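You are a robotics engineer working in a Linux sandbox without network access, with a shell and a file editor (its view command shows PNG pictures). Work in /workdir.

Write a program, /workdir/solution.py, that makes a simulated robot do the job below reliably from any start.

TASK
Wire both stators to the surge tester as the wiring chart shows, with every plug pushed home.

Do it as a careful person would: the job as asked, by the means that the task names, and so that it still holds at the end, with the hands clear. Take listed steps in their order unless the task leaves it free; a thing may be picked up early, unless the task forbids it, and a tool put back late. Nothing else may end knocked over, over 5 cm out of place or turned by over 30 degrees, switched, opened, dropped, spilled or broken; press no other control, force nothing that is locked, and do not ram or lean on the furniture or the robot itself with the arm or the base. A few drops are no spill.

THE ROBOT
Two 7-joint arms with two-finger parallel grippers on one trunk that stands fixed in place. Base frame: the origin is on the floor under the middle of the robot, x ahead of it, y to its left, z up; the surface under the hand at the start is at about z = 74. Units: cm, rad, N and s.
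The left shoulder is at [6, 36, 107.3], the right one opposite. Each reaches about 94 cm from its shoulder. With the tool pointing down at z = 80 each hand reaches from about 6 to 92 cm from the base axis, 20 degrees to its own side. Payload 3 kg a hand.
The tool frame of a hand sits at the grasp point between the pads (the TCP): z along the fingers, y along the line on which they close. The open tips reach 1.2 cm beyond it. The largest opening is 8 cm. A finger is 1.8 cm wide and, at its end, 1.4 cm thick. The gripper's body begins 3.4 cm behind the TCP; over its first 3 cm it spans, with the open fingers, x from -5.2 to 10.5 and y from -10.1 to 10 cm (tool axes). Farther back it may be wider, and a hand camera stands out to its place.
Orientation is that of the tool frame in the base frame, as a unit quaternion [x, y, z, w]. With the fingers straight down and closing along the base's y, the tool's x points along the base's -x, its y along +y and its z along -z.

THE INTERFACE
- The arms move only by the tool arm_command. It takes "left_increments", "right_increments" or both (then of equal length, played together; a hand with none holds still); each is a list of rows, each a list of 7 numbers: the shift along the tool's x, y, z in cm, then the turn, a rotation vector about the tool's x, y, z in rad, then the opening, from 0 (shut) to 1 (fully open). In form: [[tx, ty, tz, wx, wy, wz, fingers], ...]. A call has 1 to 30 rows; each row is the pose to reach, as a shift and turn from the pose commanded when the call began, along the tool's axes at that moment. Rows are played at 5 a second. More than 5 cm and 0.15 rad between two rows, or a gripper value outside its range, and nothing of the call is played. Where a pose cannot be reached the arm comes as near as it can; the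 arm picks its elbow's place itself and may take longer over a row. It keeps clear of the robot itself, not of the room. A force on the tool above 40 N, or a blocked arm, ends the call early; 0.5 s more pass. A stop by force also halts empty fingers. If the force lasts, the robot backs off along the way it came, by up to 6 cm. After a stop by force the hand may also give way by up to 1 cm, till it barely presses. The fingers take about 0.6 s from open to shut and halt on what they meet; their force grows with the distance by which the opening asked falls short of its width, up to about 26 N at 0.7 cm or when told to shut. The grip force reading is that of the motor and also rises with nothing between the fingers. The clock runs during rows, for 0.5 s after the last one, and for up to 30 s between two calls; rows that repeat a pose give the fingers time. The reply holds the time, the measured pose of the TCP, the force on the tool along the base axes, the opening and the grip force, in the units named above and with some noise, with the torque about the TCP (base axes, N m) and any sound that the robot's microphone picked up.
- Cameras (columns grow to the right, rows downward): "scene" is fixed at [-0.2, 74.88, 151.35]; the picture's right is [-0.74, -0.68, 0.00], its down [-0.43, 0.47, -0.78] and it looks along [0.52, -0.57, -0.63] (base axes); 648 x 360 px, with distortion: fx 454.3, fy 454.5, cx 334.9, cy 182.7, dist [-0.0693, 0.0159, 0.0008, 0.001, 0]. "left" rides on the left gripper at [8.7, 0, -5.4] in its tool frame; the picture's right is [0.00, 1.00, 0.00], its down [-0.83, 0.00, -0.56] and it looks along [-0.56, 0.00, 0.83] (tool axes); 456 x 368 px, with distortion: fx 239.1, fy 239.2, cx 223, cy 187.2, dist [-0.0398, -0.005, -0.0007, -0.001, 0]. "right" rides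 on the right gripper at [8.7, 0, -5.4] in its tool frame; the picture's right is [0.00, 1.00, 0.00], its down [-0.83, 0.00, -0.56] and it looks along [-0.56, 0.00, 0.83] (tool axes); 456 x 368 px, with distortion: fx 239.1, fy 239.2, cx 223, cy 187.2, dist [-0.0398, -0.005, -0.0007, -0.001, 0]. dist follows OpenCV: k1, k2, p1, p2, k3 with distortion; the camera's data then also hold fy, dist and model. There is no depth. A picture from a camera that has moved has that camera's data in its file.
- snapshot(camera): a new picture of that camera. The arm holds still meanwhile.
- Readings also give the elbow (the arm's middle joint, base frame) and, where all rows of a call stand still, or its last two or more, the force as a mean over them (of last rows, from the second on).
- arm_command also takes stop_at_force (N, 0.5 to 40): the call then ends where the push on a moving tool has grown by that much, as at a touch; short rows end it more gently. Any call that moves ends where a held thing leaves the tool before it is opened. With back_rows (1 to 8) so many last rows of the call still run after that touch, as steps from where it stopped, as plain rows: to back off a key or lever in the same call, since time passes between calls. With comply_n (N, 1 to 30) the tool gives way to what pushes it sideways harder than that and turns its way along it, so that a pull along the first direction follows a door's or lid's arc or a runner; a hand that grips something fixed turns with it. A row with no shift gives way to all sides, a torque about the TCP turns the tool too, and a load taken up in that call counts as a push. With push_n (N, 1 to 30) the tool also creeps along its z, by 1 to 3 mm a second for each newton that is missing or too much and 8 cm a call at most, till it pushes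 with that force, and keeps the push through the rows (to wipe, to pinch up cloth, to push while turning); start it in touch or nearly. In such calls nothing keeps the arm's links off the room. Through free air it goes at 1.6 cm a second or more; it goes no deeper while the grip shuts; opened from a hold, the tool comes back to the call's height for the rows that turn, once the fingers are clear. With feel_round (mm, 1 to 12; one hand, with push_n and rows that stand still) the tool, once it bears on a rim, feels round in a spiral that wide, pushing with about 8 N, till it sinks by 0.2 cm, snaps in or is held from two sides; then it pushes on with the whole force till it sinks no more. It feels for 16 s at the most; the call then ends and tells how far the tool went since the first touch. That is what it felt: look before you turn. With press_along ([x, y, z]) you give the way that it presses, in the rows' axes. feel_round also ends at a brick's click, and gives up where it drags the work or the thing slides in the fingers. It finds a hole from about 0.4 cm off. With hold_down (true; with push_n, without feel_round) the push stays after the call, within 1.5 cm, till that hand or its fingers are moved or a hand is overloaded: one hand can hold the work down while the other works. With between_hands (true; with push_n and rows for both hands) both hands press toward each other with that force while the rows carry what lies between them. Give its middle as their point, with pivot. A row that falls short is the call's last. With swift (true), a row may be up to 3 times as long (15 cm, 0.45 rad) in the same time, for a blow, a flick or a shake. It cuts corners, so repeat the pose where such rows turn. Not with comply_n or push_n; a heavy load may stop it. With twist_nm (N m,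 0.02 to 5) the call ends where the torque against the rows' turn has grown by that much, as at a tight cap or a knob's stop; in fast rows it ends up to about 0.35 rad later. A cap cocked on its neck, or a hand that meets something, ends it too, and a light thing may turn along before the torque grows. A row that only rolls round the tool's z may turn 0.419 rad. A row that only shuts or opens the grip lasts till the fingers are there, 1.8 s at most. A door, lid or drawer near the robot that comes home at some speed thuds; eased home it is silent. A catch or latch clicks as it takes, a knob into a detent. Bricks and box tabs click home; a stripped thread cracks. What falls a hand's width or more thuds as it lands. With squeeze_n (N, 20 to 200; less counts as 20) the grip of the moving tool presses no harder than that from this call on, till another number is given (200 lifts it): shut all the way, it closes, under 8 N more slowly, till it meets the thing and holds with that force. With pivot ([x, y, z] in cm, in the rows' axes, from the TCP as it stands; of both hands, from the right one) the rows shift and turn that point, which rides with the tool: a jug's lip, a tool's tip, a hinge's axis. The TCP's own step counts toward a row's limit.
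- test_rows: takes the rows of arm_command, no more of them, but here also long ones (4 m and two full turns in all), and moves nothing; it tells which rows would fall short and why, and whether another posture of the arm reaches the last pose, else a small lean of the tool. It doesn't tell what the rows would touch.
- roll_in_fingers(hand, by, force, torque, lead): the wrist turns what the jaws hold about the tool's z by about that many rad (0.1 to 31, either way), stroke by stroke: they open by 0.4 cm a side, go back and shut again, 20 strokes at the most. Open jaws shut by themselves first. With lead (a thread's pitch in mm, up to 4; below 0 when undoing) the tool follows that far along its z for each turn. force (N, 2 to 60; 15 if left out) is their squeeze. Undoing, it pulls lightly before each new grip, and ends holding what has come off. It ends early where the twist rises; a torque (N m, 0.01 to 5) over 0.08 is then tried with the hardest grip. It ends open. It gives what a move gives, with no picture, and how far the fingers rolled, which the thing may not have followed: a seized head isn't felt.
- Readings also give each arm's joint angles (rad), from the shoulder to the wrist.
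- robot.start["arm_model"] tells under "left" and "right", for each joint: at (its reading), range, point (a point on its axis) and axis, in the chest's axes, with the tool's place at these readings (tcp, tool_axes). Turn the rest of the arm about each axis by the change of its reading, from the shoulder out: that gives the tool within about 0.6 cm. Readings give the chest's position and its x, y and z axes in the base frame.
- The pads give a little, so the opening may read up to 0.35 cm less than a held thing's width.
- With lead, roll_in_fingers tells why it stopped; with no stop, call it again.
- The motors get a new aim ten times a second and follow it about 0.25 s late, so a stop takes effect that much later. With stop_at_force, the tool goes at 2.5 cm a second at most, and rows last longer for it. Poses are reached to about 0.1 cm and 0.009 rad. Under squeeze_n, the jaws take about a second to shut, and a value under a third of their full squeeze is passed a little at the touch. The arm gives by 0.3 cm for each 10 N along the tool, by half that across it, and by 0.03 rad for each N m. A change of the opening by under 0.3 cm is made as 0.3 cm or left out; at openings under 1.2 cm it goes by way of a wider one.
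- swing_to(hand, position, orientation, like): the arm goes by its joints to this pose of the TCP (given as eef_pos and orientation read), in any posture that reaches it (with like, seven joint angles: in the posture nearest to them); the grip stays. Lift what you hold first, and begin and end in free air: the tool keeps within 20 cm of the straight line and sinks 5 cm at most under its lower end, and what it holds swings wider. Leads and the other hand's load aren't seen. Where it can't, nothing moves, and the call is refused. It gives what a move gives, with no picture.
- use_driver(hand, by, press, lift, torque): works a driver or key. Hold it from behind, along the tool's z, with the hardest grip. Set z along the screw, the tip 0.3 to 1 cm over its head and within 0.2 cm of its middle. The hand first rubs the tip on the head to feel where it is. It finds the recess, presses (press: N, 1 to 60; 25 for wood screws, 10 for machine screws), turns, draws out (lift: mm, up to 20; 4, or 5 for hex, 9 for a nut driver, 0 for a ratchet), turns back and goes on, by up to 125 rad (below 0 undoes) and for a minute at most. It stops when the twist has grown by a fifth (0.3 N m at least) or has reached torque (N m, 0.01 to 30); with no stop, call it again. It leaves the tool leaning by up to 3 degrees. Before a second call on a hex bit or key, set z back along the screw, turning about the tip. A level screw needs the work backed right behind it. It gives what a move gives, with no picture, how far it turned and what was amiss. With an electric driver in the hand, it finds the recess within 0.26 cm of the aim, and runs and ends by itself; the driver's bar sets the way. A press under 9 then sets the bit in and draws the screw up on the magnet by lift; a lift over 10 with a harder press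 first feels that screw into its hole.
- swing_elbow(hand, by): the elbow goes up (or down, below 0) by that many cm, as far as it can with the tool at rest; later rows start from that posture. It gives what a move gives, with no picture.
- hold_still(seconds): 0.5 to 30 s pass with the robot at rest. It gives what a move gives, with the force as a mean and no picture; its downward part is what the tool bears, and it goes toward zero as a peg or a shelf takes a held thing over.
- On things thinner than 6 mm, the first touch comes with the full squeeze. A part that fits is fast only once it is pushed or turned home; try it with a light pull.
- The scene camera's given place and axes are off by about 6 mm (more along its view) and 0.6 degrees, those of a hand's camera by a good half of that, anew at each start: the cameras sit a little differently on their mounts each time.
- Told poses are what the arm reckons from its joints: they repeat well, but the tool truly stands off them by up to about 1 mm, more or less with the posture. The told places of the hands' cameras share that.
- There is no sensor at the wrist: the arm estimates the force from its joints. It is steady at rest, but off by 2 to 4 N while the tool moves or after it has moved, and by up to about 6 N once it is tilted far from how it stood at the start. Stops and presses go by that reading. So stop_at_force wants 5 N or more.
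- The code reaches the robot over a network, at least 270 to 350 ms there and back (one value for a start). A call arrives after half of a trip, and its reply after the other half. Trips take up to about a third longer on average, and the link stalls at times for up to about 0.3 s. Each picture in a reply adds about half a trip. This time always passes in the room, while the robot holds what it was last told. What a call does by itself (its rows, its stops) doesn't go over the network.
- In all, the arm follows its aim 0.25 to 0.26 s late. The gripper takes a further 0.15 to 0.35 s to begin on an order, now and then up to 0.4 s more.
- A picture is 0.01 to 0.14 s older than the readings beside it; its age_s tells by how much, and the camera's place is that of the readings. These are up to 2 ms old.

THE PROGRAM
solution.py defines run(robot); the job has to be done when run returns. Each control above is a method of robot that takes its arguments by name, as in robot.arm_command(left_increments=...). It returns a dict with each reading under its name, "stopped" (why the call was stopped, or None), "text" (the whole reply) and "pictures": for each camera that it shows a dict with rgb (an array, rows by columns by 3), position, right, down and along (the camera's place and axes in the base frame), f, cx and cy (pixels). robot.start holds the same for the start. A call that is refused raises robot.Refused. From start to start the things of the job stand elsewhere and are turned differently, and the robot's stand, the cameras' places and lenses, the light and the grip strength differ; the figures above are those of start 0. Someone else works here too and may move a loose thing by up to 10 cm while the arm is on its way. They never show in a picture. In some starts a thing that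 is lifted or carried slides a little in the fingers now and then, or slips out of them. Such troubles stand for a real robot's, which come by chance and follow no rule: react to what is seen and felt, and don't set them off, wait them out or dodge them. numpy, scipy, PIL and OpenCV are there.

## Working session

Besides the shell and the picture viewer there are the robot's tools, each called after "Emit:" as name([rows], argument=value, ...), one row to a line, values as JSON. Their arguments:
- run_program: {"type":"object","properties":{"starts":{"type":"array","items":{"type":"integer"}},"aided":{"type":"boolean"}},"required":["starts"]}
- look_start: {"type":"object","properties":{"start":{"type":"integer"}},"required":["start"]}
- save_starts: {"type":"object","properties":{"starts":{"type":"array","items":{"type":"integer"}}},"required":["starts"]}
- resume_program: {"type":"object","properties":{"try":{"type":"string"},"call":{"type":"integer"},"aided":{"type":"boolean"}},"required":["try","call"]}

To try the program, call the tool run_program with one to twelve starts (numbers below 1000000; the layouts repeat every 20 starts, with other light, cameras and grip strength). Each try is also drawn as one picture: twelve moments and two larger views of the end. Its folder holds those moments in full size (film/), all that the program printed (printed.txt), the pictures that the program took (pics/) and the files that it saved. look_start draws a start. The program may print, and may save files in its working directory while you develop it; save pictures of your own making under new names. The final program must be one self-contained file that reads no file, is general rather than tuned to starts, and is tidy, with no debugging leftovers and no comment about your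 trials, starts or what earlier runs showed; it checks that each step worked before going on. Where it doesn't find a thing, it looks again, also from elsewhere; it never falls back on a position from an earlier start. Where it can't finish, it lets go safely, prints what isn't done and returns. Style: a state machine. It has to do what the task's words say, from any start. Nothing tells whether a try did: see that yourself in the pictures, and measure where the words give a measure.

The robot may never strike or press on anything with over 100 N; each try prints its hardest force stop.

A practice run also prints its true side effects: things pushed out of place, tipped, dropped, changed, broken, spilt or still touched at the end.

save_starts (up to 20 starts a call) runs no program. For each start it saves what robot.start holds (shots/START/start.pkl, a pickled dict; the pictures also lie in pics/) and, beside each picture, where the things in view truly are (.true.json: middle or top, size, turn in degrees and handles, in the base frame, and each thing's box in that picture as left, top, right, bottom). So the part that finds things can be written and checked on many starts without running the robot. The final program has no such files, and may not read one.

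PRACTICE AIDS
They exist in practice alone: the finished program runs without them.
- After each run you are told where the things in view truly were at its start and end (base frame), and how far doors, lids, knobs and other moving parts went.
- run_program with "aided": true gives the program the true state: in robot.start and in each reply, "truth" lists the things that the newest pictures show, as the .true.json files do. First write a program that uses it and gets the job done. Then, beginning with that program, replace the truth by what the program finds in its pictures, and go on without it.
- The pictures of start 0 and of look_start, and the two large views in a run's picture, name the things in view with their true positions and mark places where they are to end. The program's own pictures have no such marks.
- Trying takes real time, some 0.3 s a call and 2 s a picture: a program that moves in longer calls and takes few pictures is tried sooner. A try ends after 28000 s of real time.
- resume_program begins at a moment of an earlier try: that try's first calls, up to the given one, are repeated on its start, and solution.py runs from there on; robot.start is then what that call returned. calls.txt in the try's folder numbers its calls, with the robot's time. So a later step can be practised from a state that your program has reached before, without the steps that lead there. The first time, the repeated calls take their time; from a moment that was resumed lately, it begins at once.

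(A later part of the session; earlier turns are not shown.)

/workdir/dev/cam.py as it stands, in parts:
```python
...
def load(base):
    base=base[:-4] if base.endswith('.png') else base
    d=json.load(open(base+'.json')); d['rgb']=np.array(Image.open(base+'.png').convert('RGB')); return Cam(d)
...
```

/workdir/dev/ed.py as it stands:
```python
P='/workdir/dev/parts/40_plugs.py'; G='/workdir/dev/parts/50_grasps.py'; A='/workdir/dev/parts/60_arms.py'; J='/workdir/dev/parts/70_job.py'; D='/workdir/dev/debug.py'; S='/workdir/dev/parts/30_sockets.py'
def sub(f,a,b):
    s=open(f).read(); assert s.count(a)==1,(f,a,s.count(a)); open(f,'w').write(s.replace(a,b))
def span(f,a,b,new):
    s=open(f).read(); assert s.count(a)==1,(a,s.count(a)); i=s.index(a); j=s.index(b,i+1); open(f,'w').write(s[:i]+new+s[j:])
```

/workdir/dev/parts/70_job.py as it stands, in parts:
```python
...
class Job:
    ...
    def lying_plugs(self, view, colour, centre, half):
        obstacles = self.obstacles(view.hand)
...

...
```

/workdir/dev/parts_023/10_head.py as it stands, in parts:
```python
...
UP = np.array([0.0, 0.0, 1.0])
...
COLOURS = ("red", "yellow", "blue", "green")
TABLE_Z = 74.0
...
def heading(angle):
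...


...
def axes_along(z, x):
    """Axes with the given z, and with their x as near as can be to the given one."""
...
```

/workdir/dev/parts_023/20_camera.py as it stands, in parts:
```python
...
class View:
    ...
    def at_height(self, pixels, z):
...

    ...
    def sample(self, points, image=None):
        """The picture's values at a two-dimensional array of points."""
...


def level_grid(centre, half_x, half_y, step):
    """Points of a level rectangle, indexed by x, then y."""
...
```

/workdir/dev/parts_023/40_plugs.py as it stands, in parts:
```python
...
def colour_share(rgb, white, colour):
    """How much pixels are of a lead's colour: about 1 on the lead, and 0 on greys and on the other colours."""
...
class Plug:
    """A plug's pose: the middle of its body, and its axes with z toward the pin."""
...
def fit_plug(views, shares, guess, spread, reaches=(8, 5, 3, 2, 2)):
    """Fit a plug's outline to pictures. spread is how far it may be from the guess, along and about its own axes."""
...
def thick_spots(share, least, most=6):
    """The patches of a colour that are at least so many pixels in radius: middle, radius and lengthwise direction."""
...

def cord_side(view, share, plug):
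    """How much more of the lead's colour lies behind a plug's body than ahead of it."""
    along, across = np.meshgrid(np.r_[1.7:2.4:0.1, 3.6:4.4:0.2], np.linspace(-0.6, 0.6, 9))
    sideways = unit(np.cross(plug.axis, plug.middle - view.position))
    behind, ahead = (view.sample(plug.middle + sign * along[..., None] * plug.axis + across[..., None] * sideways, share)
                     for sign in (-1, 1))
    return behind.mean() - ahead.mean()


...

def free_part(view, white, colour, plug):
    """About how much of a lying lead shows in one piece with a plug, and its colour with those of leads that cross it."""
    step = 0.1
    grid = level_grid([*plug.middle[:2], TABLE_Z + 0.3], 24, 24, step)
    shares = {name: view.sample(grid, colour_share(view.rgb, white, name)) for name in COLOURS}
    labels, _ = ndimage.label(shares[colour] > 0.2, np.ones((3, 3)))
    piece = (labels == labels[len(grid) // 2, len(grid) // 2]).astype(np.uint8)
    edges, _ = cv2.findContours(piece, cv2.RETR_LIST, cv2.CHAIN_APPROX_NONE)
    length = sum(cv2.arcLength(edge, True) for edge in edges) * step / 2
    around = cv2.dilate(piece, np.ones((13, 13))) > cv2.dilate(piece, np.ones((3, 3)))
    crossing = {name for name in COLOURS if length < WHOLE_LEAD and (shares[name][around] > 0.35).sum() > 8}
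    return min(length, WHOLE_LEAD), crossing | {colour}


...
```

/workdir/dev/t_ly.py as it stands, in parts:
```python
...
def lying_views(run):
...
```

```bash
cd /workdir/dev; cp -r parts parts_024; python3 - <<'E'
from ed import *
span(P,'def cord_side(view','def free_part(','''def plug_pattern():
    """Points on and round a lying plug (across, along), with how much its colour at each of them speaks for the plug."""
    parts = [(1.0, (-0.35, 0, 0.35), (-1.2, -0.6, 0, 0.6, 1.2)), (0.4, (0,), (-1.9, -2.3, -3.6, -4.2)),
             (-1.0, (-0.5, 0.5), (1.9, 2.4, 2.9)), (-0.4, (0,), (3.7, 4.2)), (-0.6, (-0.9, 0.9), (-1.0, 0, 1.0)),
             (-0.3, (-0.6, 0.6), (-2.0, -2.5))]
    marks = np.array([(y, z, weight / len(ys) / len(zs)) for weight, ys, zs in parts for y in ys for z in zs])
    return marks[:, :2], marks[:, 2]


def guess_lying(view, share, spot):
    """The two likeliest poses of a plug that lies at a thick spot; there may be two side by side."""
    marks, weights = plug_pattern()
    middles = level_grid(spot, 2, 2, 0.2).reshape(-1, 3)
    turns = [axes_along(heading(angle), UP) for angle in np.radians(np.arange(0, 360, 10))]
    scores = np.array([view.sample(middles[:, None] + marks @ axes[:, 1:].T, share) @ weights for axes in turns])
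    for _ in range(2):
        way, place = np.unravel_index(np.argmax(scores), scores.shape)
        if scores[way, place] > 0.25:
            yield Plug(middles[place], turns[way])
        scores[:, np.linalg.norm(middles - middles[place], axis=1) < 1] = 0


def find_lying(view, white, colour, centre, half):
    """The plugs of a colour that lie flat on the table within a square."""
    step, found = 0.1, []
    share = colour_share(view.rgb, white, colour)
    grid = level_grid([centre[0], centre[1], TABLE_Z + 0.6], half, half, step)
    fits = [fit_plug([view], [share], guess, [0.1, 1, 1, 0.4, 0.05, 0.1], (4, 3, 2, 2))
            for pixel, radius, _ in thick_spots(view.sample(grid, share), 0.36 / step, 14) if radius * step < 1.5
            for guess in guess_lying(view, share, grid[0, 0] + step * np.r_[pixel[::-1], 0])]
    for plug in sorted(fits, key=lambda plug: -plug.support):
        if plug.support > 0.55 and all(np.linalg.norm(plug.middle - other.middle) > 1 for other in found):
            found.append(plug)
    return found


''')
E
cat > t_ly2.py <<'E'
from t_opt import *
import re
from t_ly import lying_views
def score(view,share,p):
    m,w=plug_pattern(); ax=axes_along(p.axis*[1,1,0],UP)
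    return float(view.sample((p.middle+m@ax[:,1:].T)[None],share)[0]@w)
if __name__=='__main__':
  from multiprocessing import Pool
  def one(run):
    out=[]
    for j,c,st,v in lying_views(run):
        for col in COLOURS:
            sh=colour_share(v.rgb,j.white[v.hand],col)
            for p in j.lying_plugs(v,col,v.at_height(v.centre,74),32 if st=='choose_lead' else 8):
                out.append((run,c,st,col,p.middle,p.support,score(v,sh,p),p.axis))
    return out
  runs=[d.split('/')[-1] for d in sorted(glob.glob('/workdir/runs/02[34]_*'))]
  R=sum(Pool(2).map(one,runs),[]); pickle.dump(R,open('/tmp/ly2.pkl','wb'))
E
cat > t_ly3.py <<'E'
import pickle,numpy as np
O=pickle.load(open('/tmp/ly.pkl','rb')); R=pickle.load(open('/tmp/ly2.pkl','rb'))
print(len(O),len(R)); A=np.array([r[5:7] for r in R]); print(np.percentile(A[A[:,0]>.88],[0,1,5,50,95],axis=0))
def m(r,X): return [x for x in X if x[:2]==r[:2] and x[3]==r[3] and np.linalg.norm(x[4]-r[4])<0.5]
print('lost'); 
for r in O:
    if not m(r,R) and r[7]<0.24: print(r[0],r[1],r[2][:4],r[3],r[4].round(1),'%.2f %.2f %.2f'%r[5:])
print('new')
for r in R:
    if not m(r,O): print(r[0],r[1],r[2][:4],r[3],r[4].round(1),'%.2f %.2f'%r[5:7],r[7].round(1))
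print('kept bad')
for r in O:
    if m(r,R) and r[7]>=0.24: print(r[0],r[1],r[2][:4],r[3],r[4].round(1),'%.2f %.2f %.2f'%r[5:],'%.2f %.2f'%m(r,R)[0][5:7])
d=np.array([m(r,R)[0][5]-r[5] for r in O if m(r,R)]); print(np.percentile(d,[0,1,5,50,95,100]))
E
time python3 t_ly2.py; python3 t_ly3.py
```

```text
1382 1830
[[ 0.88004593 -0.13547354]
 [ 0.88140956  0.66709878]
 [ 0.88718428  0.86376502]
 [ 0.94434626  1.12228591]
 [ 0.97751707  1.29575686]]
lost
023_start50 38 pick blue [ 61.6 -26.1  74.6] 0.55 0.22 0.00
023_start50 408 choo green [54.2 25.3 74.6] 0.58 0.22 0.00
023_start51 305 pick green [ 53.1 -34.   74.9] 0.91 0.01 0.00
023_start55 712 pick green [67.4 15.8 74.7] 0.57 0.15 0.00
023_start55 796 choo yellow [ 65.3 -13.5  74.6] 0.77 0.14 0.14
024_start42 116 pick blue [45.  22.  74.7] 0.55 0.59 0.00
024_start43 204 pick green [61.6 10.9 74.6] 0.56 0.18 0.00
024_start43 516 choo yellow [ 59.7 -18.9  74.6] 0.77 0.27 0.01
024_start43 693 choo yellow [ 59.8 -19.2  74.6] 0.77 0.24 0.00
024_start47 422 choo yellow [73.1 27.3 74.6] 0.57 0.61 0.08
024_start47 509 choo yellow [72.9 27.4 74.6] 0.61 0.56 0.09
024_start48 294 choo yellow [54.7 -3.5 74.6] 0.81 0.29 0.00
024_start48 407 choo yellow [53.1 -3.1 74.6] 0.87 0.24 0.05
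024_start48 512 choo yellow [53.3 -3.1 74.6] 0.86 0.19 0.13
024_start48 625 choo yellow [54.6 -2.8 74.6] 0.79 0.07 0.16
024_start48 724 choo yellow [54.5 -2.7 74.6] 0.80 0.09 0.05
024_start48 733 choo yellow [54.5 -2.7 74.6] 0.75 0.05 0.09
024_start48 763 choo yellow [54.4 -2.8 74.6] 0.70 0.04 0.24
024_start48 764 choo yellow [ 52.8 -28.7  74.6] 0.58 0.50 0.10
024_start48 772 choo yellow [54.4 -2.8 74.6] 0.76 0.04 0.14
024_start48 781 choo yellow [54.2 -2.8 74.6] 0.78 0.00 0.18
024_start48 793 choo yellow [54.6 -2.7 74.6] 0.78 0.07 0.08
024_start48 814 choo yellow [54.7 -2.6 74.6] 0.73 0.06 0.10
024_start48 856 choo yellow [54.3 -2.8 74.6] 0.68 0.06 0.18
024_start48 868 choo yellow [54.2 -2.8 74.6] 0.86 0.05 0.10
024_start48 869 choo yellow [ 52.8 -28.7  74.6] 0.58 0.49 0.10
024_start48 877 choo yellow [54.3 -2.8 74.6] 0.74 0.05 0.19
024_start48 895 choo yellow [54.5 -2.8 74.6] 0.70 0.09 0.06
024_start48 904 choo yellow [54.6 -2.7 74.6] 0.76 0.10 0.07
024_start48 914 choo yellow [ 56.4 -32.2  74.6] 0.55 0.28 0.24
024_start48 922 choo yellow [54.5 -2.7 74.6] 0.80 0.08 0.08
024_start57 592 choo yellow [ 62.7 -13.3  74.6] 0.56 0.06 0.17
024_start57 689 choo yellow [ 64.3 -13.2  74.6] 0.72 0.11 0.13
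new
023_start45 36 choo yellow [ 59.8 -20.6  74.6] 0.66 0.60 [-0.2  1.   0. ]
023_start45 38 pick yellow [ 59.9 -21.6  74.6] 0.94 0.76 [-0.2  1.   0. ]
023_start45 120 choo red [67.6 15.6 74.6] 0.86 0.97 [-0.1 -1.  -0. ]
023_start45 120 choo red [67.8 16.9 74.6] 0.85 0.68 [-0.2 -1.  -0. ]
023_start45 204 choo red [66.9 15.6 74.6] 0.86 0.94 [-0.1 -1.  -0. ]
023_start45 204 choo red [67.  17.1 74.6] 0.84 0.68 [-0.1 -1.  -0. ]
023_start45 342 choo red [66.5 16.4 74.6] 0.81 0.73 [-0.1 -1.  -0. ]
023_start45 342 choo red [75.6 16.2 74.6] 0.60 0.61 [ 0.1 -1.   0. ]
023_start45 420 choo red [66.1 15.6 74.6] 0.81 0.87 [-0. -1. -0.]
023_start45 420 choo red [66.1 17.3 74.6] 0.69 0.53 [-0. -1.  0.]
023_start45 629 choo blue [63.2  2.7 74.6] 0.74 0.24 [ 0.6  0.8 -0. ]
023_start45 784 choo red [65.8 16.6 74.6] 0.71 0.63 [-0. -1. -0.]
023_start45 785 choo yellow [64.7  2.9 74.6] 0.79 -0.07 [-0.7  0.7  0. ]
023_start50 35 choo blue [41.8 25.2 74.6] 0.58 0.81 [ 0. -1.  0.]
023_start50 38 pick yellow [ 45.6 -23.9  74.8] 0.92 0.84 [0.3 1.  0. ]
023_start50 38 pick blue [ 61.8 -25.4  74.7] 0.94 1.13 [0.2 1.  0. ]
023_start50 119 choo red [56.  20.  74.6] 0.78 0.11 [ 1.   0.3 -0. ]
023_start50 119 choo red [52.3 17.  74.6] 0.70 0.60 [-0.4 -0.9 -0. ]
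023_start50 119 choo blue [41.8 25.2 74.6] 0.60 0.79 [ 0. -1.  0.]
023_start50 122 pick blue [41.7 26.4 74.6] 0.93 1.11 [ 0. -1. -0.]
023_start50 133 choo red [56.2 20.1 74.6] 0.78 0.20 [ 1.   0.3 -0. ]
023_start50 133 choo red [62.  17.3 74.6] 0.74 0.24 [-0.4  0.9  0. ]
023_start50 134 choo yellow [ 45.8 -22.7  74.6] 0.62 0.67 [ 0.3  1.  -0. ]
023_start50 221 choo red [51.1 16.5 74.6] 0.85 0.83 [-0.1 -1.  -0. ]
023_start50 221 choo red [55.9 22.9 74.6] 0.58 0.20 [ 1.   0.1 -0. ]
023_start50 221 choo yellow [57.3 23.5 74.6] 0.76 0.71 [-0. -1. -0.]
023_start50 304 choo red [51.4 16.9 74.6] 0.84 0.72 [-0.1 -1.  -0. ]
023_start50 304 choo red [55.2 22.5 74.6] 0.65 0.31 [ 1.   0.3 -0. ]
023_start50 304 choo yellow [57.3 23.4 74.6] 0.77 0.75 [ 0. -1. -0.]
023_start50 408 choo red [58.2 16.9 74.6] 0.81 0.53 [ 0.2 -1.   0. ]
023_start50 408 choo yellow [47.5  3.4 74.6] 0.80 0.76 [ 0.5  0.9 -0. ]
023_start50 411 pick green [50.3 24.9 74.7] 0.94 1.19 [-0.1 -1.   0. ]
023_start50 539 choo red [49.7 17.8 74.6] 0.81 0.50 [ 0.1 -1.  -0. ]
023_start50 539 choo red [47.6  8.4 74.6] 0.76 0.61 [0.5 0.9 0. ]
023_start50 539 choo red [49.7 16.5 74.6] 0.75 0.85 [ 0. -1. -0.]
023_start50 539 choo yellow [47.5  3.9 74.6] 0.80 0.76 [0.4 0.9 0. ]
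023_start50 540 choo blue [49.2  2.8 74.6] 0.62 0.33 [0.7 0.7 0. ]
023_start50 623 choo red [47.4  8.2 74.6] 0.75 0.52 [-0.6 -0.8  0. ]
023_start50 623 choo yellow [47.5  3.7 74.6] 0.81 0.66 [0.4 0.9 0. ]
023_start50 624 choo blue [50.2  2.4 74.6] 0.71 -0.08 [ 1.   0.2 -0. ]
023_start50 711 choo red [47.6  8.5 74.6] 0.70 0.62 [ 0.5  0.8 -0. ]
023_start50 711 choo yellow [47.1  3.1 74.6] 0.77 0.48 [0.4 0.9 0. ]
023_start50 711 choo yellow [47.6  4.1 74.6] 0.75 0.72 [0.4 0.9 0. ]
023_start51 220 pick green [73.4 23.4 74.7] 0.83 1.27 [-0.2 -1.   0. ]
023_start51 305 pick green [ 52.4 -34.8  74.8] 0.74 0.53 [-0.6 -0.8 -0. ]
023_start51 594 choo yellow [69.7 -9.1 74.6] 0.63 0.45 [ 0.6 -0.8 -0. ]
023_start51 684 choo red [67.4 -8.8 74.6] 0.63 0.19 [-1.  -0.3  0. ]
023_start55 35 choo blue [55.6 12.5 74.6] 0.59 0.84 [-0.2 -1.  -0. ]
023_start55 36 choo yellow [ 55.4 -33.7  74.6] 0.60 0.64 [0.3 1.  0. ]
023_start55 38 pick yellow [ 59.4 -35.   74.8] 0.89 0.46 [0.3 1.  0. ]
023_start55 117 choo yellow [ 55.4 -33.7  74.6] 0.61 0.65 [ 0.3  1.  -0. ]
023_start55 213 choo red [76.4  6.5 74.6] 0.81 0.40 [-0.3  1.   0. ]
023_start55 213 choo red [66.6  8.2 74.6] 0.56 0.19 [-0.5 -0.9 -0. ]
023_start55 213 choo yellow [72.5 14.6 74.6] 0.57 0.56 [ 0.1 -1.   0. ]
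023_start55 214 choo yellow [ 55.4 -33.8  74.6] 0.60 0.65 [ 0.3  1.  -0. ]
023_start55 381 choo red [65.9  7.5 74.6] 0.84 0.62 [-0.1 -1.  -0. ]
023_start55 381 choo red [76.   5.7 74.6] 0.82 0.59 [ 0.1 -1.   0. ]
023_start55 381 choo green [64.  15.7 74.6] 0.60 0.79 [ 0.1 -1.   0. ]
023_start55 382 choo yellow [ 55.4 -33.7  74.6] 0.59 0.64 [ 0.3  1.  -0. ]
023_start55 468 choo red [65.7  6.5 74.6] 0.80 0.88 [-0.1 -1.  -0. ]
023_start55 468 choo red [75.9  6.4 74.6] 0.79 0.57 [ 0.1 -1.   0. ]
023_start55 468 choo red [62.5 -3.8 74.6] 0.73 0.51 [0.5 0.8 0. ]
023_start55 477 choo red [65.8  6.5 74.6] 0.82 0.86 [-0.1 -1.  -0. ]
023_start55 477 choo red [76.1  5.5 74.6] 0.82 0.55 [ 0.1 -1.   0. ]
023_start55 477 choo red [69.8 12.6 74.6] 0.63 0.08 [ 1.   0.2 -0. ]
023_start55 478 choo yellow [ 57.5 -33.9  74.6] 0.64 0.64 [ 0.4  0.9 -0. ]
023_start55 486 choo red [65.8  6.7 74.6] 0.82 0.85 [-0.1 -1.  -0. ]
023_start55 486 choo red [76.   5.6 74.6] 0.81 0.56 [ 0.1 -1.   0. ]
023_start55 486 choo red [62.5 -3.8 74.6] 0.72 0.51 [0.5 0.8 0. ]
023_start55 487 choo yellow [ 54.7 -33.5  74.6] 0.61 0.64 [0.1 1.  0. ]
023_start55 495 choo red [65.9  7.6 74.6] 0.85 0.58 [-0.1 -1.  -0. ]
023_start55 495 choo red [65.8  6.5 74.6] 0.83 0.85 [-0.1 -1.  -0. ]
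023_start55 495 choo red [76.1  5.3 74.6] 0.78 0.56 [ 0.1 -1.   0. ]
023_start55 495 choo red [62.5 -4.  74.6] 0.72 0.48 [0.6 0.8 0. ]
023_start55 508 choo red [65.8  6.5 74.6] 0.83 0.89 [-0.1 -1.  -0. ]
023_start55 508 choo red [76.   5.6 74.6] 0.82 0.55 [ 0.1 -1.   0. ]
023_start55 508 choo red [68.4 12.  74.6] 0.76 0.32 [-0.9 -0.4 -0. ]
023_start55 508 choo red [70.  12.6 74.6] 0.64 0.10 [ 1.   0.2 -0. ]
023_start55 509 choo yellow [ 57.6 -33.8  74.6] 0.56 0.58 [ 0.4  0.9 -0. ]
023_start55 521 choo red [65.8  6.6 74.6] 0.84 0.87 [-0.1 -1.  -0. ]
023_start55 521 choo red [76.   5.5 74.6] 0.82 0.53 [ 0.1 -1.   0. ]
023_start55 521 choo red [70.1 12.7 74.6] 0.64 0.11 [ 1.   0.2 -0. ]
023_start55 522 choo yellow [ 54.3 -33.4  74.6] 0.58 0.60 [ 0.  1. -0.]
023_start55 522 choo yellow [ 57.6 -33.8  74.6] 0.58 0.55 [0.4 0.9 0. ]
023_start55 524 pick yellow [ 57.1 -34.9  74.6] 0.85 0.74 [0.4 0.9 0. ]
023_start55 530 choo red [65.8  6.7 74.6] 0.85 0.81 [-0.1 -1.  -0. ]
023_start55 530 choo red [65.9  7.9 74.6] 0.85 0.53 [-0.1 -1.  -0. ]
023_start55 530 choo red [76.   5.6 74.6] 0.81 0.58 [ 0.1 -1.   0. ]
023_start55 530 choo red [69.8 12.6 74.6] 0.67 0.06 [ 1.   0.2 -0. ]
023_start55 531 choo yellow [ 54.3 -33.4  74.6] 0.59 0.60 [ 0.1  1.  -0. ]
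023_start55 618 choo red [65.6  6.4 74.6] 0.82 0.91 [-0.1 -1.  -0. ]
023_start55 618 choo red [62.6 -3.5 74.6] 0.70 0.57 [0.5 0.9 0. ]
023_start55 618 choo red [71.4 13.  74.6] 0.56 0.36 [ 1.  -0.1 -0. ]
023_start55 619 choo yellow [ 57.5 -33.8  74.6] 0.57 0.56 [0.4 0.9 0. ]
023_start55 709 choo red [65.5  6.4 74.6] 0.84 0.90 [-0.1 -1.  -0. ]
023_start55 709 choo red [65.7  7.8 74.6] 0.81 0.55 [-0.1 -1.  -0. ]
023_start55 709 choo red [75.5  5.9 74.6] 0.73 0.60 [ 0.1 -1.   0. ]
023_start55 709 choo red [62.7 -3.2 74.6] 0.68 0.62 [0.5 0.9 0. ]
023_start55 709 choo red [69.8 13.1 74.6] 0.57 0.10 [ 1.   0.1 -0. ]
023_start55 710 choo yellow [ 54.3 -33.4  74.6] 0.58 0.57 [ 0.1  1.  -0. ]
023_start55 712 pick green [67.5 15.2 74.7] 0.89 1.23 [ 0.3 -1.   0. ]
023_start55 796 choo red [65.3  6.4 74.6] 0.79 0.89 [-0.1 -1.  -0. ]
023_start55 796 choo red [62.8 -3.  74.6] 0.70 0.61 [0.5 0.9 0. ]
023_start55 796 choo red [66.  11.3 74.6] 0.56 0.41 [ 0.4  0.9 -0. ]
023_start55 796 choo yellow [ 64.7 -13.7  74.6] 0.84 0.07 [-0.9 -0.4  0. ]
023_start55 797 choo yellow [ 54.3 -33.4  74.6] 0.58 0.56 [ 0.1  1.  -0. ]
023_start55 805 choo red [74.9  5.8 74.6] 0.83 0.60 [ 0.1 -1.   0. ]
023_start55 805 choo red [65.4  7.5 74.6] 0.81 0.63 [-0.1 -1.   0. ]
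023_start55 805 choo red [65.3  6.2 74.6] 0.79 0.90 [-0.1 -1.  -0. ]
023_start55 805 choo red [62.9 -2.9 74.6] 0.70 0.67 [0.5 0.9 0. ]
023_start55 806 choo yellow [ 57.5 -33.8  74.6] 0.60 0.56 [0.4 0.9 0. ]
024_start42 36 choo yellow [ 49.  -28.5  74.6] 0.66 0.58 [-0.2  1.  -0. ]
024_start42 38 pick yellow [ 49.3 -29.7  74.7] 0.91 0.92 [-0.1  1.   0. ]
024_start42 113 choo red [57.8 10.5 74.6] 0.86 0.95 [-0.2 -1.   0. ]
024_start42 113 choo red [58.  11.6 74.6] 0.85 0.75 [-0.2 -1.  -0. ]
024_start42 113 choo red [62.1 16.8 74.6] 0.67 0.28 [ 1.   0.3 -0. ]
024_start42 116 pick blue [45.3 22.8 74.7] 0.93 0.88 [-0.4 -0.9 -0. ]
024_start42 194 choo red [57.2 10.9 74.6] 0.85 0.89 [-0.1 -1.  -0. ]
024_start42 194 choo red [57.3 11.9 74.6] 0.85 0.69 [-0.1 -1.  -0. ]
024_start42 197 pick green [ 37.4 -31.2  74.9] 0.90 1.02 [0.3 1.  0. ]
024_start42 307 choo red [57.2 10.9 74.6] 0.84 0.93 [-0.1 -1.  -0. ]
024_start42 307 choo red [57.4 12.4 74.6] 0.83 0.58 [-0.1 -1.   0. ]
024_start42 409 choo red [56.4 10.3 74.6] 0.83 0.91 [-0.1 -1.  -0. ]
024_start42 409 choo red [56.5 11.5 74.6] 0.82 0.79 [-0.1 -1.   0. ]
024_start42 504 choo red [56.4 10.3 74.6] 0.83 0.94 [-0.1 -1.  -0. ]
024_start42 504 choo red [56.7 14.  74.6] 0.81 0.54 [0.1 1.  0. ]
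024_start42 596 choo red [56.4 10.7 74.6] 0.82 0.91 [-0.1 -1.  -0. ]
024_start42 599 pick green [59.9 22.9 74.7] 0.95 1.20 [ 0.5 -0.9  0. ]
024_start42 713 choo red [56.4 10.7 74.6] 0.80 0.91 [-0.1 -1.  -0. ]
024_start42 713 choo red [56.4 11.8 74.6] 0.76 0.57 [-0. -1. -0.]
024_start42 714 choo blue [54.7 -1.9 74.6] 0.79 0.17 [-0.9  0.5  0. ]
024_start43 36 choo yellow [ 54.4 -36.2  74.6] 0.60 0.53 [-0.  1. -0.]
024_start43 124 choo yellow [ 54.5 -36.4  74.6] 0.65 0.60 [-0.  1. -0.]
024_start43 126 pick yellow [ 54.6 -37.5  74.7] 0.93 0.83 [-0.  1.  0.]
024_start43 202 choo yellow [ 50.5 -36.5  74.6] 0.60 0.68 [-0.  1. -0.]
024_start43 204 pick green [61.6 10.3 74.7] 0.92 1.08 [-0.1 -1.   0. ]
024_start43 319 choo yellow [ 50.4 -36.5  74.6] 0.60 0.65 [-0.  1.  0.]
024_start44 35 choo yellow [70.5 27.7 74.6] 0.58 0.56 [-0.1 -1.  -0. ]
024_start44 115 choo blue [55.6 23.6 74.6] 0.61 0.78 [-0. -1. -0.]
024_start44 116 choo yellow [ 55.6 -21.5  74.6] 0.62 0.65 [-0.  1. -0.]
024_start44 116 choo yellow [ 51.5 -21.6  74.6] 0.59 0.63 [-0.  1.  0.]
024_start44 215 choo yellow [ 55.6 -21.5  74.6] 0.61 0.60 [-0.  1. -0.]
024_start44 215 choo yellow [ 51.6 -21.7  74.6] 0.60 0.66 [-0.1  1.   0. ]
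024_start44 309 choo yellow [ 55.6 -21.4  74.6] 0.59 0.61 [-0.  1. -0.]
024_start47 35 choo red [45.6 29.4 74.6] 0.58 0.64 [-0. -1. -0.]
024_start47 36 choo yellow [ 60.2 -22.1  74.6] 0.56 0.58 [0.1 1.  0. ]
024_start47 127 choo red [63.  16.2 74.6] 0.77 0.75 [-0. -1. -0.]
024_start47 128 choo yellow [ 60.1 -22.1  74.6] 0.61 0.59 [ 0.1  1.  -0. ]
024_start47 211 choo yellow [74.4 27.4 74.6] 0.58 0.63 [ 0.4 -0.9 -0. ]
024_start47 212 choo yellow [ 56.1 -21.7  74.6] 0.61 0.63 [ 0.1  1.  -0. ]
024_start47 212 choo yellow [ 60.1 -22.   74.6] 0.60 0.57 [ 0.1  1.  -0. ]
024_start47 296 choo red [63.1 16.7 74.6] 0.68 0.68 [ 0. -1. -0.]
024_start47 296 choo yellow [72.  28.  74.6] 0.88 0.76 [ 0.8 -0.6 -0. ]
024_start47 296 choo yellow [74.6 29.6 74.6] 0.65 0.67 [ 1.  -0.1 -0. ]
024_start47 297 choo yellow [ 60.1 -22.   74.6] 0.59 0.57 [0.1 1.  0. ]
024_start47 422 choo red [63.  16.9 74.6] 0.58 0.81 [-0.1 -1.  -0. ]
024_start47 422 choo yellow [73.4 29.8 74.6] 0.94 0.87 [ 1.  -0.1 -0. ]
024_start47 422 choo yellow [72.  28.  74.6] 0.84 0.75 [ 0.8 -0.6 -0. ]
024_start47 422 choo yellow [74.4 29.6 74.6] 0.67 0.70 [ 1.  -0.1 -0. ]
024_start47 509 choo red [63.1 17.7 74.6] 0.76 0.73 [-0.1 -1.  -0. ]
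024_start47 509 choo yellow [72.  28.  74.6] 0.87 0.74 [ 0.8 -0.6 -0. ]
024_start47 523 choo red [63.  17.4 74.6] 0.75 0.69 [-0.1 -1.  -0. ]
024_start47 523 choo red [62.9 16.  74.6] 0.63 0.65 [-0.1 -1.  -0. ]
024_start47 523 choo yellow [66.5 31.1 74.6] 0.62 0.62 [ 1.  -0.1 -0. ]
024_start47 526 pick yellow [66.5 31.1 74.6] 0.66 0.82 [ 1. -0. -0.]
024_start47 536 choo red [63.2 18.1 74.6] 0.59 0.64 [-0. -1. -0.]
024_start47 536 choo yellow [68.2 28.2 74.6] 0.60 0.55 [ 0.7 -0.8 -0. ]
024_start47 536 choo yellow [71.1 34.2 74.6] 0.55 0.57 [1. 0. 0.]
024_start47 619 choo red [63.2 17.9 74.6] 0.69 0.69 [-0.1 -1.  -0. ]
024_start47 619 choo red [63.  16.5 74.6] 0.60 0.78 [-0.1 -1.  -0. ]
024_start47 706 choo red [63.1 17.7 74.6] 0.77 0.70 [-0.1 -1.  -0. ]
024_start47 706 choo red [62.9 16.3 74.6] 0.62 0.83 [-0.1 -1.  -0. ]
024_start48 35 choo yellow [63.5 24.6 74.6] 0.58 0.61 [ 0.2 -1.   0. ]
024_start48 36 choo red [ 54.7 -28.1  74.6] 0.57 0.67 [ 0.2  1.  -0. ]
024_start48 36 choo yellow [ 46.3 -21.7  74.6] 0.60 0.63 [-0.1  1.  -0. ]
024_start48 36 choo yellow [ 50.3 -21.2  74.6] 0.58 0.57 [-0.  1. -0.]
024_start48 38 pick yellow [ 50.3 -22.4  74.6] 0.89 0.84 [-0.1  1.   0. ]
024_start48 113 choo red [59.6 16.8 74.6] 0.86 0.72 [-0.2 -1.  -0. ]
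024_start48 113 choo red [68.6 19.  74.6] 0.68 0.20 [-0.5  0.9  0. ]
024_start48 114 choo yellow [ 60.  -37.5  74.6] 0.82 0.69 [ 0.6 -0.8 -0. ]
024_start48 114 choo yellow [ 59.  -36.3  74.6] 0.65 0.29 [ 0.5 -0.8 -0. ]
024_start48 199 choo red [57.7 16.9 74.6] 0.86 0.81 [-0.1 -1.  -0. ]
024_start48 200 choo yellow [ 59.8 -37.4  74.6] 0.82 0.65 [ 0.6 -0.8 -0. ]
024_start48 200 choo yellow [ 58.9 -36.2  74.6] 0.58 0.23 [ 0.5 -0.9  0. ]
< truncated lines 226-376 >
... -0. ]
024_start48 817 pick yellow [ 54.9 -28.5  74.6] 0.71 0.95 [-0.5  0.9  0. ]
024_start48 817 pick yellow [ 54.3 -27.7  74.6] 0.55 0.58 [-0.5  0.9  0. ]
024_start48 823 choo red [56.9 17.7 74.6] 0.85 0.67 [-0.1 -1.  -0. ]
024_start48 823 choo red [56.9 16.5 74.6] 0.82 0.87 [-0. -1. -0.]
024_start48 824 choo yellow [ 57.8 -34.3  74.6] 0.81 0.27 [ 0.5 -0.8 -0. ]
024_start48 824 choo yellow [ 64.3 -43.4  74.6] 0.78 0.81 [ 0.6 -0.8 -0. ]
024_start48 824 choo yellow [ 54.9 -28.4  74.6] 0.76 0.68 [-0.5  0.9  0. ]
024_start48 824 choo yellow [ 53.5 -29.4  74.6] 0.75 0.72 [-0.7  0.7 -0. ]
024_start48 827 choo yellow [ 53.6 -29.4  74.6] 0.62 0.88 [-0.7  0.7 -0. ]
024_start48 827 choo yellow [ 54.9 -28.6  74.6] 0.56 0.86 [-0.5  0.9 -0. ]
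024_start48 830 choo yellow [ 58.2 -34.9  74.6] 0.83 0.26 [ 0.5 -0.8  0. ]
024_start48 830 choo yellow [ 64.3 -43.8  74.6] 0.82 0.91 [ 0.5 -0.9 -0. ]
024_start48 830 choo yellow [ 54.9 -28.5  74.6] 0.78 0.91 [-0.5  0.9 -0. ]
024_start48 830 choo yellow [ 53.5 -29.4  74.6] 0.78 0.91 [-0.7  0.7 -0. ]
024_start48 830 choo yellow [ 65.1 -45.2  74.6] 0.76 0.82 [ 0.5 -0.9  0. ]
024_start48 830 choo yellow [ 57.1 -33.1  74.6] 0.57 0.13 [ 0.6 -0.8 -0. ]
024_start48 838 choo red [56.9 17.4 74.6] 0.83 0.70 [-0.1 -1.  -0. ]
024_start48 838 choo yellow [54.3 -2.7 74.6] 0.75 -0.02 [-0.9 -0.4  0. ]
024_start48 839 choo yellow [ 57.7 -34.1  74.6] 0.82 0.26 [ 0.5 -0.8 -0. ]
024_start48 839 choo yellow [ 64.6 -43.7  74.6] 0.80 0.83 [ 0.6 -0.8 -0. ]
024_start48 839 choo yellow [ 54.9 -28.5  74.6] 0.76 0.66 [-0.5  0.9 -0. ]
024_start48 839 choo yellow [ 65.2 -44.6  74.6] 0.72 0.74 [ 0.6 -0.8  0. ]
024_start48 839 choo yellow [ 53.5 -29.4  74.6] 0.72 0.70 [-0.7  0.7 -0. ]
024_start48 841 pick yellow [ 57.1 -33.   74.6] 0.56 0.25 [ 0.6 -0.8 -0. ]
024_start48 847 choo red [57.  16.6 74.6] 0.84 0.90 [-0. -1. -0.]
024_start48 848 choo yellow [ 57.7 -34.2  74.6] 0.83 0.26 [ 0.5 -0.8 -0. ]
024_start48 848 choo yellow [ 64.2 -43.2  74.6] 0.81 0.79 [ 0.6 -0.8 -0. ]
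024_start48 848 choo yellow [ 64.8 -44.   74.6] 0.77 0.83 [ 0.6 -0.8 -0. ]
024_start48 848 choo yellow [ 53.5 -29.4  74.6] 0.76 0.69 [-0.7  0.7 -0. ]
024_start48 848 choo yellow [ 54.9 -28.5  74.6] 0.75 0.66 [-0.5  0.9 -0. ]
024_start48 848 choo yellow [ 56.8 -32.6  74.6] 0.57 0.19 [ 0.6 -0.8 -0. ]
024_start48 850 pick yellow [ 54.9 -28.6  74.6] 0.70 0.94 [-0.5  0.9  0. ]
024_start48 850 pick yellow [ 54.4 -27.7  74.6] 0.56 0.65 [-0.5  0.9 -0. ]
024_start48 856 choo red [56.9 17.5 74.6] 0.83 0.68 [-0.1 -1.  -0. ]
024_start48 857 choo yellow [ 64.4 -43.4  74.6] 0.82 0.83 [ 0.6 -0.8 -0. ]
024_start48 857 choo yellow [ 54.9 -28.4  74.6] 0.76 0.66 [-0.5  0.9 -0. ]
024_start48 857 choo yellow [ 53.5 -29.4  74.6] 0.72 0.69 [-0.7  0.7 -0. ]
024_start48 857 choo yellow [ 58.  -34.5  74.6] 0.70 0.36 [ 0.5 -0.9 -0. ]
024_start48 857 choo yellow [ 56.3 -31.9  74.6] 0.56 -0.02 [ 0.5 -0.8 -0. ]
024_start48 860 choo yellow [ 53.7 -29.5  74.6] 0.61 0.86 [-0.7  0.7  0. ]
024_start48 860 choo yellow [ 54.9 -28.6  74.6] 0.57 0.83 [-0.5  0.9 -0. ]
024_start48 868 choo red [56.9 17.4 74.6] 0.85 0.72 [-0.1 -1.  -0. ]
024_start48 868 choo yellow [52.9 -3.5 74.6] 0.83 0.25 [-0.9 -0.5 -0. ]
024_start48 869 choo yellow [ 57.7 -34.1  74.6] 0.84 0.26 [ 0.5 -0.8 -0. ]
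024_start48 869 choo yellow [ 64.1 -43.1  74.6] 0.80 0.78 [ 0.6 -0.8 -0. ]
024_start48 869 choo yellow [ 53.5 -29.5  74.6] 0.78 0.68 [-0.7  0.7  0. ]
024_start48 869 choo yellow [ 54.9 -28.5  74.6] 0.76 0.68 [-0.5  0.9 -0. ]
024_start48 869 choo yellow [ 57.  -32.8  74.6] 0.55 0.22 [ 0.6 -0.8 -0. ]
024_start48 871 pick yellow [ 53.4 -29.4  74.6] 0.79 0.90 [-0.7  0.7  0. ]
024_start48 871 pick yellow [ 54.8 -28.5  74.7] 0.70 1.00 [-0.5  0.9  0. ]
024_start48 871 pick yellow [ 59.4 -36.6  74.6] 0.60 0.63 [ 0.5 -0.9 -0. ]
024_start48 877 choo red [56.9 16.6 74.6] 0.84 0.88 [-0. -1. -0.]
024_start48 877 choo red [57.  18.  74.6] 0.83 0.58 [-0.1 -1.  -0. ]
024_start48 877 choo yellow [53.6 -3.2 74.6] 0.85 0.03 [-0.8 -0.5 -0. ]
024_start48 878 choo yellow [ 57.8 -34.2  74.6] 0.82 0.27 [ 0.5 -0.8 -0. ]
024_start48 878 choo yellow [ 63.9 -42.9  74.6] 0.80 0.77 [ 0.6 -0.8 -0. ]
024_start48 878 choo yellow [ 64.6 -43.8  74.6] 0.79 0.83 [ 0.6 -0.8 -0. ]
024_start48 878 choo yellow [ 54.8 -28.5  74.6] 0.76 0.67 [-0.5  0.9 -0. ]
024_start48 878 choo yellow [ 53.5 -29.4  74.6] 0.73 0.67 [-0.7  0.7 -0. ]
024_start48 878 choo yellow [ 56.9 -32.7  74.6] 0.58 0.22 [ 0.6 -0.8 -0. ]
024_start48 880 pick yellow [ 57.4 -33.4  74.6] 0.56 0.20 [ 0.6 -0.8 -0. ]
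024_start48 886 choo red [56.9 16.6 74.6] 0.84 0.89 [-0. -1. -0.]
024_start48 886 choo red [57.  18.  74.6] 0.83 0.58 [-0.1 -1.  -0. ]
024_start48 886 choo yellow [53.3 -3.4 74.6] 0.83 0.16 [-0.8 -0.6 -0. ]
024_start48 886 choo yellow [54.6 -2.7 74.6] 0.81 0.05 [-1.  -0.3 -0. ]
024_start48 887 choo yellow [ 64.6 -43.7  74.6] 0.81 0.82 [ 0.6 -0.8 -0. ]
024_start48 887 choo yellow [ 58.  -34.5  74.6] 0.76 0.34 [ 0.5 -0.9 -0. ]
024_start48 887 choo yellow [ 53.5 -29.4  74.6] 0.75 0.72 [-0.7  0.7 -0. ]
024_start48 887 choo yellow [ 54.9 -28.5  74.6] 0.74 0.65 [-0.5  0.9 -0. ]
024_start48 887 choo yellow [ 56.8 -32.6  74.6] 0.58 0.19 [ 0.6 -0.8 -0. ]
024_start48 889 pick yellow [ 53.5 -29.4  74.6] 0.88 1.02 [-0.7  0.7  0. ]
024_start48 889 pick yellow [ 54.8 -28.5  74.6] 0.80 1.04 [-0.5  0.9 -0. ]
024_start48 895 choo red [56.9 17.2 74.6] 0.82 0.76 [-0.1 -1.  -0. ]
024_start48 896 choo yellow [ 57.9 -34.4  74.6] 0.84 0.27 [ 0.5 -0.8 -0. ]
024_start48 896 choo yellow [ 64.5 -43.7  74.6] 0.77 0.83 [ 0.6 -0.8 -0. ]
024_start48 896 choo yellow [ 54.9 -28.5  74.6] 0.76 0.68 [-0.5  0.9 -0. ]
024_start48 896 choo yellow [ 53.5 -29.4  74.6] 0.69 0.68 [-0.7  0.7 -0. ]
024_start48 896 choo yellow [ 56.7 -32.4  74.6] 0.55 0.07 [ 0.6 -0.8 -0. ]
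024_start48 898 pick yellow [ 54.9 -28.6  74.6] 0.68 0.94 [-0.5  0.9  0. ]
024_start48 904 choo red [56.9 16.6 74.6] 0.86 0.89 [-0.1 -1.  -0. ]
024_start48 905 choo yellow [ 64.  -42.9  74.6] 0.81 0.77 [ 0.6 -0.8 -0. ]
024_start48 905 choo yellow [ 57.8 -34.2  74.6] 0.81 0.29 [ 0.5 -0.9 -0. ]
024_start48 905 choo yellow [ 64.7 -43.9  74.6] 0.78 0.83 [ 0.6 -0.8 -0. ]
024_start48 905 choo yellow [ 54.9 -28.5  74.6] 0.75 0.68 [-0.5  0.9 -0. ]
024_start48 905 choo yellow [ 53.5 -29.4  74.6] 0.71 0.69 [-0.7  0.7  0. ]
024_start48 905 choo yellow [ 56.9 -32.7  74.6] 0.58 0.23 [ 0.6 -0.8 -0. ]
024_start48 907 pick yellow [ 54.9 -28.6  74.6] 0.68 0.94 [-0.5  0.9  0. ]
024_start48 913 choo red [56.9 16.6 74.6] 0.83 0.90 [-0. -1. -0.]
024_start48 914 choo yellow [ 57.7 -34.1  74.6] 0.81 0.30 [ 0.5 -0.8 -0. ]
024_start48 914 choo yellow [ 64.3 -43.3  74.6] 0.80 0.81 [ 0.6 -0.8 -0. ]
024_start48 914 choo yellow [ 53.5 -29.4  74.6] 0.77 0.71 [-0.7  0.7  0. ]
024_start48 914 choo yellow [ 54.9 -28.5  74.6] 0.75 0.67 [-0.5  0.9 -0. ]
024_start48 914 choo yellow [ 56.9 -32.8  74.6] 0.60 0.28 [ 0.6 -0.8  0. ]
024_start48 916 pick yellow [ 57.7 -34.2  74.6] 0.60 0.24 [-0.5  0.9  0. ]
024_start48 916 pick yellow [ 57.1 -33.1  74.6] 0.57 -0.03 [ 0.6 -0.8  0. ]
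024_start48 922 choo red [56.9 16.7 74.6] 0.83 0.86 [-0. -1. -0.]
024_start48 922 choo red [57.  17.9 74.6] 0.81 0.63 [-0.1 -1.  -0. ]
024_start48 923 choo yellow [ 64.7 -44.   74.6] 0.80 0.83 [ 0.6 -0.8 -0. ]
024_start48 923 choo yellow [ 54.9 -28.5  74.6] 0.74 0.65 [-0.5  0.9  0. ]
024_start48 923 choo yellow [ 53.5 -29.4  74.6] 0.72 0.68 [-0.7  0.7 -0. ]
024_start48 923 choo yellow [ 57.7 -34.1  74.6] 0.70 0.36 [ 0.5 -0.9 -0. ]
024_start48 923 choo yellow [ 56.2 -31.8  74.6] 0.62 0.02 [ 0.5 -0.8 -0. ]
024_start48 926 choo yellow [ 53.7 -29.5  74.6] 0.66 0.86 [-0.7  0.7  0. ]
024_start48 926 choo yellow [ 54.9 -28.6  74.6] 0.55 0.86 [-0.5  0.9 -0. ]
024_start48 928 choo red [58.  22.  74.6] 0.56 0.48 [ 0.9  0.4 -0. ]
024_start48 929 choo yellow [ 64.2 -43.8  74.6] 0.83 0.91 [ 0.5 -0.9 -0. ]
024_start48 929 choo yellow [ 54.8 -28.5  74.6] 0.79 0.91 [-0.5  0.9 -0. ]
024_start48 929 choo yellow [ 53.5 -29.4  74.6] 0.79 0.92 [-0.7  0.7 -0. ]
024_start48 929 choo yellow [ 65.1 -45.2  74.6] 0.74 0.79 [ 0.5 -0.9  0. ]
024_start48 929 choo yellow [ 57.  -33.   74.6] 0.58 0.14 [ 0.6 -0.8 -0. ]
024_start48 935 choo yellow [ 63.  -41.3  74.6] 0.91 0.80 [ 0.6 -0.8 -0. ]
024_start48 935 choo yellow [ 53.4 -29.4  74.6] 0.74 0.87 [-0.7  0.7 -0. ]
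024_start48 935 choo yellow [ 57.5 -33.7  74.6] 0.73 0.23 [ 0.6 -0.8 -0. ]
024_start48 935 choo yellow [ 54.9 -28.5  74.6] 0.60 0.81 [-0.5  0.9 -0. ]
024_start48 935 choo yellow [ 56.8 -32.7  74.6] 0.58 0.32 [ 0.6 -0.8 -0. ]
024_start48 937 pick yellow [ 53.5 -29.4  74.6] 0.84 1.04 [-0.7  0.7  0. ]
024_start48 937 pick yellow [ 54.9 -28.5  74.6] 0.84 1.17 [-0.5  0.9  0. ]
024_start49 35 choo yellow [76.5 17.1 74.6] 0.58 0.61 [-0.2 -1.  -0. ]
024_start49 36 choo yellow [ 64.4 -29.8  74.6] 0.58 0.58 [-0.1  1.   0. ]
024_start49 38 pick green [ 53.6 -32.8  74.8] 0.73 1.00 [ 0.4  0.9 -0. ]
024_start49 116 choo yellow [76.5 17.  74.6] 0.55 0.54 [-0.3 -1.  -0. ]
024_start49 231 choo yellow [80.3 16.  74.6] 0.56 0.56 [-0.2 -1.  -0. ]
024_start49 312 choo red [ 68.8 -33.   74.6] 0.76 0.77 [-0.2  1.   0. ]
024_start49 312 choo red [ 70.7 -33.4  74.6] 0.70 0.88 [0.1 1.  0. ]
024_start49 314 pick green [69.  18.2 74.7] 0.93 0.91 [-0.1 -1.   0. ]
024_start49 419 choo red [ 70.4 -40.   74.6] 0.64 0.68 [-0.3  1.  -0. ]
024_start49 421 pick red [ 70.4 -39.8  74.7] 0.71 0.90 [-0.3  0.9  0. ]
024_start49 433 choo red [ 72.3 -46.7  74.6] 0.60 0.70 [-0.4  0.9  0. ]
024_start49 531 choo red [ 73.7 -45.3  74.6] 0.69 0.85 [-0.1  1.   0. ]
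024_start49 531 choo red [ 72.2 -46.6  74.6] 0.64 0.69 [-0.4  0.9  0. ]
024_start49 647 choo blue [70.1 -9.4 74.6] 0.78 0.07 [-0.7 -0.8 -0. ]
024_start49 648 choo red [ 72.3 -46.7  74.6] 0.64 0.73 [-0.4  0.9  0. ]
024_start49 734 choo red [ 73.7 -45.3  74.6] 0.67 0.86 [-0.1  1.   0. ]
024_start49 734 choo red [ 72.3 -46.7  74.6] 0.60 0.73 [-0.4  0.9  0. ]
024_start49 736 pick red [ 72.4 -46.7  74.7] 0.83 0.92 [-0.4  0.9  0. ]
024_start49 743 choo red [ 72.3 -46.7  74.6] 0.61 0.71 [-0.4  0.9 -0. ]
024_start49 745 pick red [ 72.3 -46.6  74.7] 0.70 0.89 [-0.4  0.9  0. ]
024_start49 757 choo red [ 74.9 -53.4  74.6] 0.58 0.63 [-0.4  0.9  0. ]
024_start49 759 pick red [ 74.8 -53.2  74.6] 0.68 0.92 [-0.4  0.9  0. ]
024_start49 771 choo green [68.5 -2.9 74.6] 0.68 -0.31 [-1.  -0.1 -0. ]
024_start54 35 choo red [49.1 23.  74.6] 0.57 0.72 [-0. -1. -0.]
024_start54 36 choo yellow [ 59.  -25.6  74.6] 0.57 0.59 [-0.  1.  0.]
024_start54 38 pick blue [ 74.9 -25.   74.7] 0.74 0.76 [-0.2  1.  -0. ]
024_start54 120 choo red [66.5 18.  74.6] 0.83 0.66 [-0.1 -1.  -0. ]
024_start54 120 choo red [76.7 17.2 74.6] 0.77 0.40 [-0.2  1.   0. ]
024_start54 121 choo yellow [ 53.9 -27.7  74.6] 0.59 0.67 [-0.5  0.8  0. ]
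024_start54 202 choo red [66.3 18.1 74.6] 0.81 0.69 [-0.1 -1.  -0. ]
024_start54 202 choo red [70.2 22.8 74.6] 0.67 0.24 [ 1.   0.3 -0. ]
024_start54 203 choo yellow [ 53.9 -27.7  74.6] 0.59 0.67 [-0.5  0.8  0. ]
024_start54 298 choo red [65.9 18.4 74.6] 0.82 0.70 [-0.1 -1.  -0. ]
024_start54 298 choo red [63.1  7.1 74.6] 0.68 0.52 [0.5 0.8 0. ]
024_start54 298 choo yellow [72.1 24.3 74.6] 0.65 0.67 [ 0.2 -1.  -0. ]
024_start54 391 choo red [74.6 16.2 74.6] 0.79 0.60 [ 0.1 -1.   0. ]
024_start54 391 choo red [62.7  6.9 74.6] 0.71 0.49 [0.6 0.8 0. ]
024_start54 391 choo blue [54.  22.8 74.6] 0.60 0.84 [-0.2 -1.  -0. ]
024_start54 484 choo red [62.9  7.2 74.6] 0.67 0.50 [0.5 0.9 0. ]
024_start54 485 choo green [64.7  3.7 74.6] 0.81 0.13 [1.  0.1 0. ]
024_start54 674 choo blue [65.   4.7 74.6] 0.82 0.62 [-1.   0.1 -0. ]
024_start57 36 choo yellow [ 59.3 -33.7  74.6] 0.63 0.66 [-0.2  1.  -0. ]
024_start57 123 choo red [65.7  5.9 74.6] 0.80 0.78 [-0.1 -1.  -0. ]
024_start57 123 choo red [72.9  5.7 74.6] 0.73 0.49 [-0.  1. -0.]
024_start57 124 choo yellow [ 59.3 -33.6  74.6] 0.58 0.64 [-0.2  1.   0. ]
024_start57 126 pick yellow [ 55.8 -35.7  74.8] 0.89 0.83 [-0.2  1.   0. ]
024_start57 204 choo red [65.2  5.9 74.6] 0.77 0.61 [-0.1 -1.  -0. ]
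024_start57 204 choo red [65.1  4.6 74.6] 0.74 0.76 [-0. -1. -0.]
024_start57 204 choo red [72.6  5.2 74.6] 0.67 0.40 [-0.1  1.  -0. ]
024_start57 205 choo yellow [ 60.  -36.2  74.6] 0.63 0.34 [ 0.3 -0.9  0. ]
024_start57 205 choo yellow [ 59.3 -33.5  74.6] 0.57 0.62 [-0.2  1.   0. ]
024_start57 335 choo red [65.2  4.8 74.6] 0.76 0.52 [-0. -1. -0.]
024_start57 335 choo red [65.4  6.8 74.6] 0.70 0.50 [-0.1 -1.  -0. ]
024_start57 335 choo red [72.6  5.9 74.6] 0.65 0.32 [-0.1  1.  -0. ]
024_start57 336 choo yellow [ 55.4 -34.6  74.6] 0.62 0.65 [-0.2  1.   0. ]
024_start57 336 choo yellow [ 59.3 -33.6  74.6] 0.58 0.60 [-0.2  1.  -0. ]
024_start57 338 pick green [ 47.9 -32.2  74.7] 0.92 0.97 [-0.  1.  0.]
024_start57 471 choo red [65.4  6.8 74.6] 0.77 0.62 [-0.1 -1.   0. ]
024_start57 471 choo red [65.2  5.2 74.6] 0.72 0.62 [-0. -1. -0.]
024_start57 471 choo red [72.7  5.4 74.6] 0.66 0.39 [-0.1  1.  -0. ]
024_start57 592 choo red [65.4  6.8 74.6] 0.77 0.60 [-0.1 -1.   0. ]
024_start57 592 choo red [65.2  4.7 74.6] 0.69 0.70 [-0. -1. -0.]
024_start57 592 choo red [72.7  6.  74.6] 0.68 0.39 [-0.1  1.  -0. ]
024_start57 689 choo red [65.4  7.3 74.6] 0.75 0.48 [-0.2 -1.  -0. ]
024_start57 689 choo red [65.1  4.9 74.6] 0.68 0.56 [-0. -1. -0.]
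024_start57 689 choo red [72.7  5.5 74.6] 0.64 0.41 [-0.1  1.  -0. ]
024_start57 690 choo blue [ 62.6 -18.6  74.6] 0.75 0.72 [-0.3 -0.9  0. ]
024_start57 840 choo red [65.1  5.  74.6] 0.80 0.63 [-0.1 -1.   0. ]
024_start57 840 choo red [65.3  6.8 74.6] 0.76 0.49 [-0.1 -1.  -0. ]
024_start57 840 choo red [72.8  5.2 74.6] 0.66 0.36 [-0.1  1.  -0. ]
024_start57 841 choo blue [ 63.9 -13.4  74.6] 0.59 0.51 [-0.  -1.   0.1]
024_start57 841 choo blue [ 63.5 -11.3  74.6] 0.57 0.14 [ 0.4 -0.9  0. ]
kept bad
024_start44 125 choo red [ 71.5 -38.8  74.6] 0.88 0.14 0.24 0.86 0.37
024_start48 306 pick yellow [ 58.3 -35.1  74.6] 0.62 0.11 0.40 0.59 0.10
024_start48 410 pick yellow [ 49.3 -23.6  74.5] 0.91 0.07 0.32 0.93 0.76
024_start48 515 pick yellow [ 58.5 -35.8  74.6] 0.66 0.04 0.37 0.72 0.24
024_start48 527 choo yellow [ 58.  -34.6  74.6] 0.76 0.04 0.62 0.67 0.20
024_start48 540 choo yellow [54.2 -2.5 74.6] 0.65 0.03 0.29 0.68 -0.37
024_start48 626 choo yellow [ 56.7 -32.4  74.6] 0.57 0.27 0.41 0.59 0.18
024_start48 725 choo yellow [ 57.  -32.9  74.6] 0.55 0.28 0.41 0.60 0.23
024_start48 746 choo yellow [ 59.8 -36.9  74.6] 0.56 0.06 0.43 0.56 -0.13
024_start48 748 pick yellow [ 53.4 -29.3  74.6] 0.81 0.20 0.35 0.81 0.54
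024_start48 764 choo yellow [ 56.1 -31.4  74.6] 0.65 0.27 0.41 0.57 0.02
024_start48 785 choo yellow [ 60.  -37.1  74.6] 0.57 0.02 0.38 0.56 -0.15
024_start48 839 choo yellow [ 57.  -32.9  74.6] 0.57 0.27 0.40 0.60 0.28
024_start49 743 choo green [69.2 -2.8 74.6] 0.72 0.11 0.51 0.71 -0.26
024_start57 689 choo yellow [ 63.  -13.1  74.6] 0.62 0.10 0.29 0.60 -0.35
[-0.16597561 -0.09362839 -0.07082469 -0.01239301  0.01060947  0.20549973]
real	3m33.187s
user	5m30.123s
sys	0m14.573s
```

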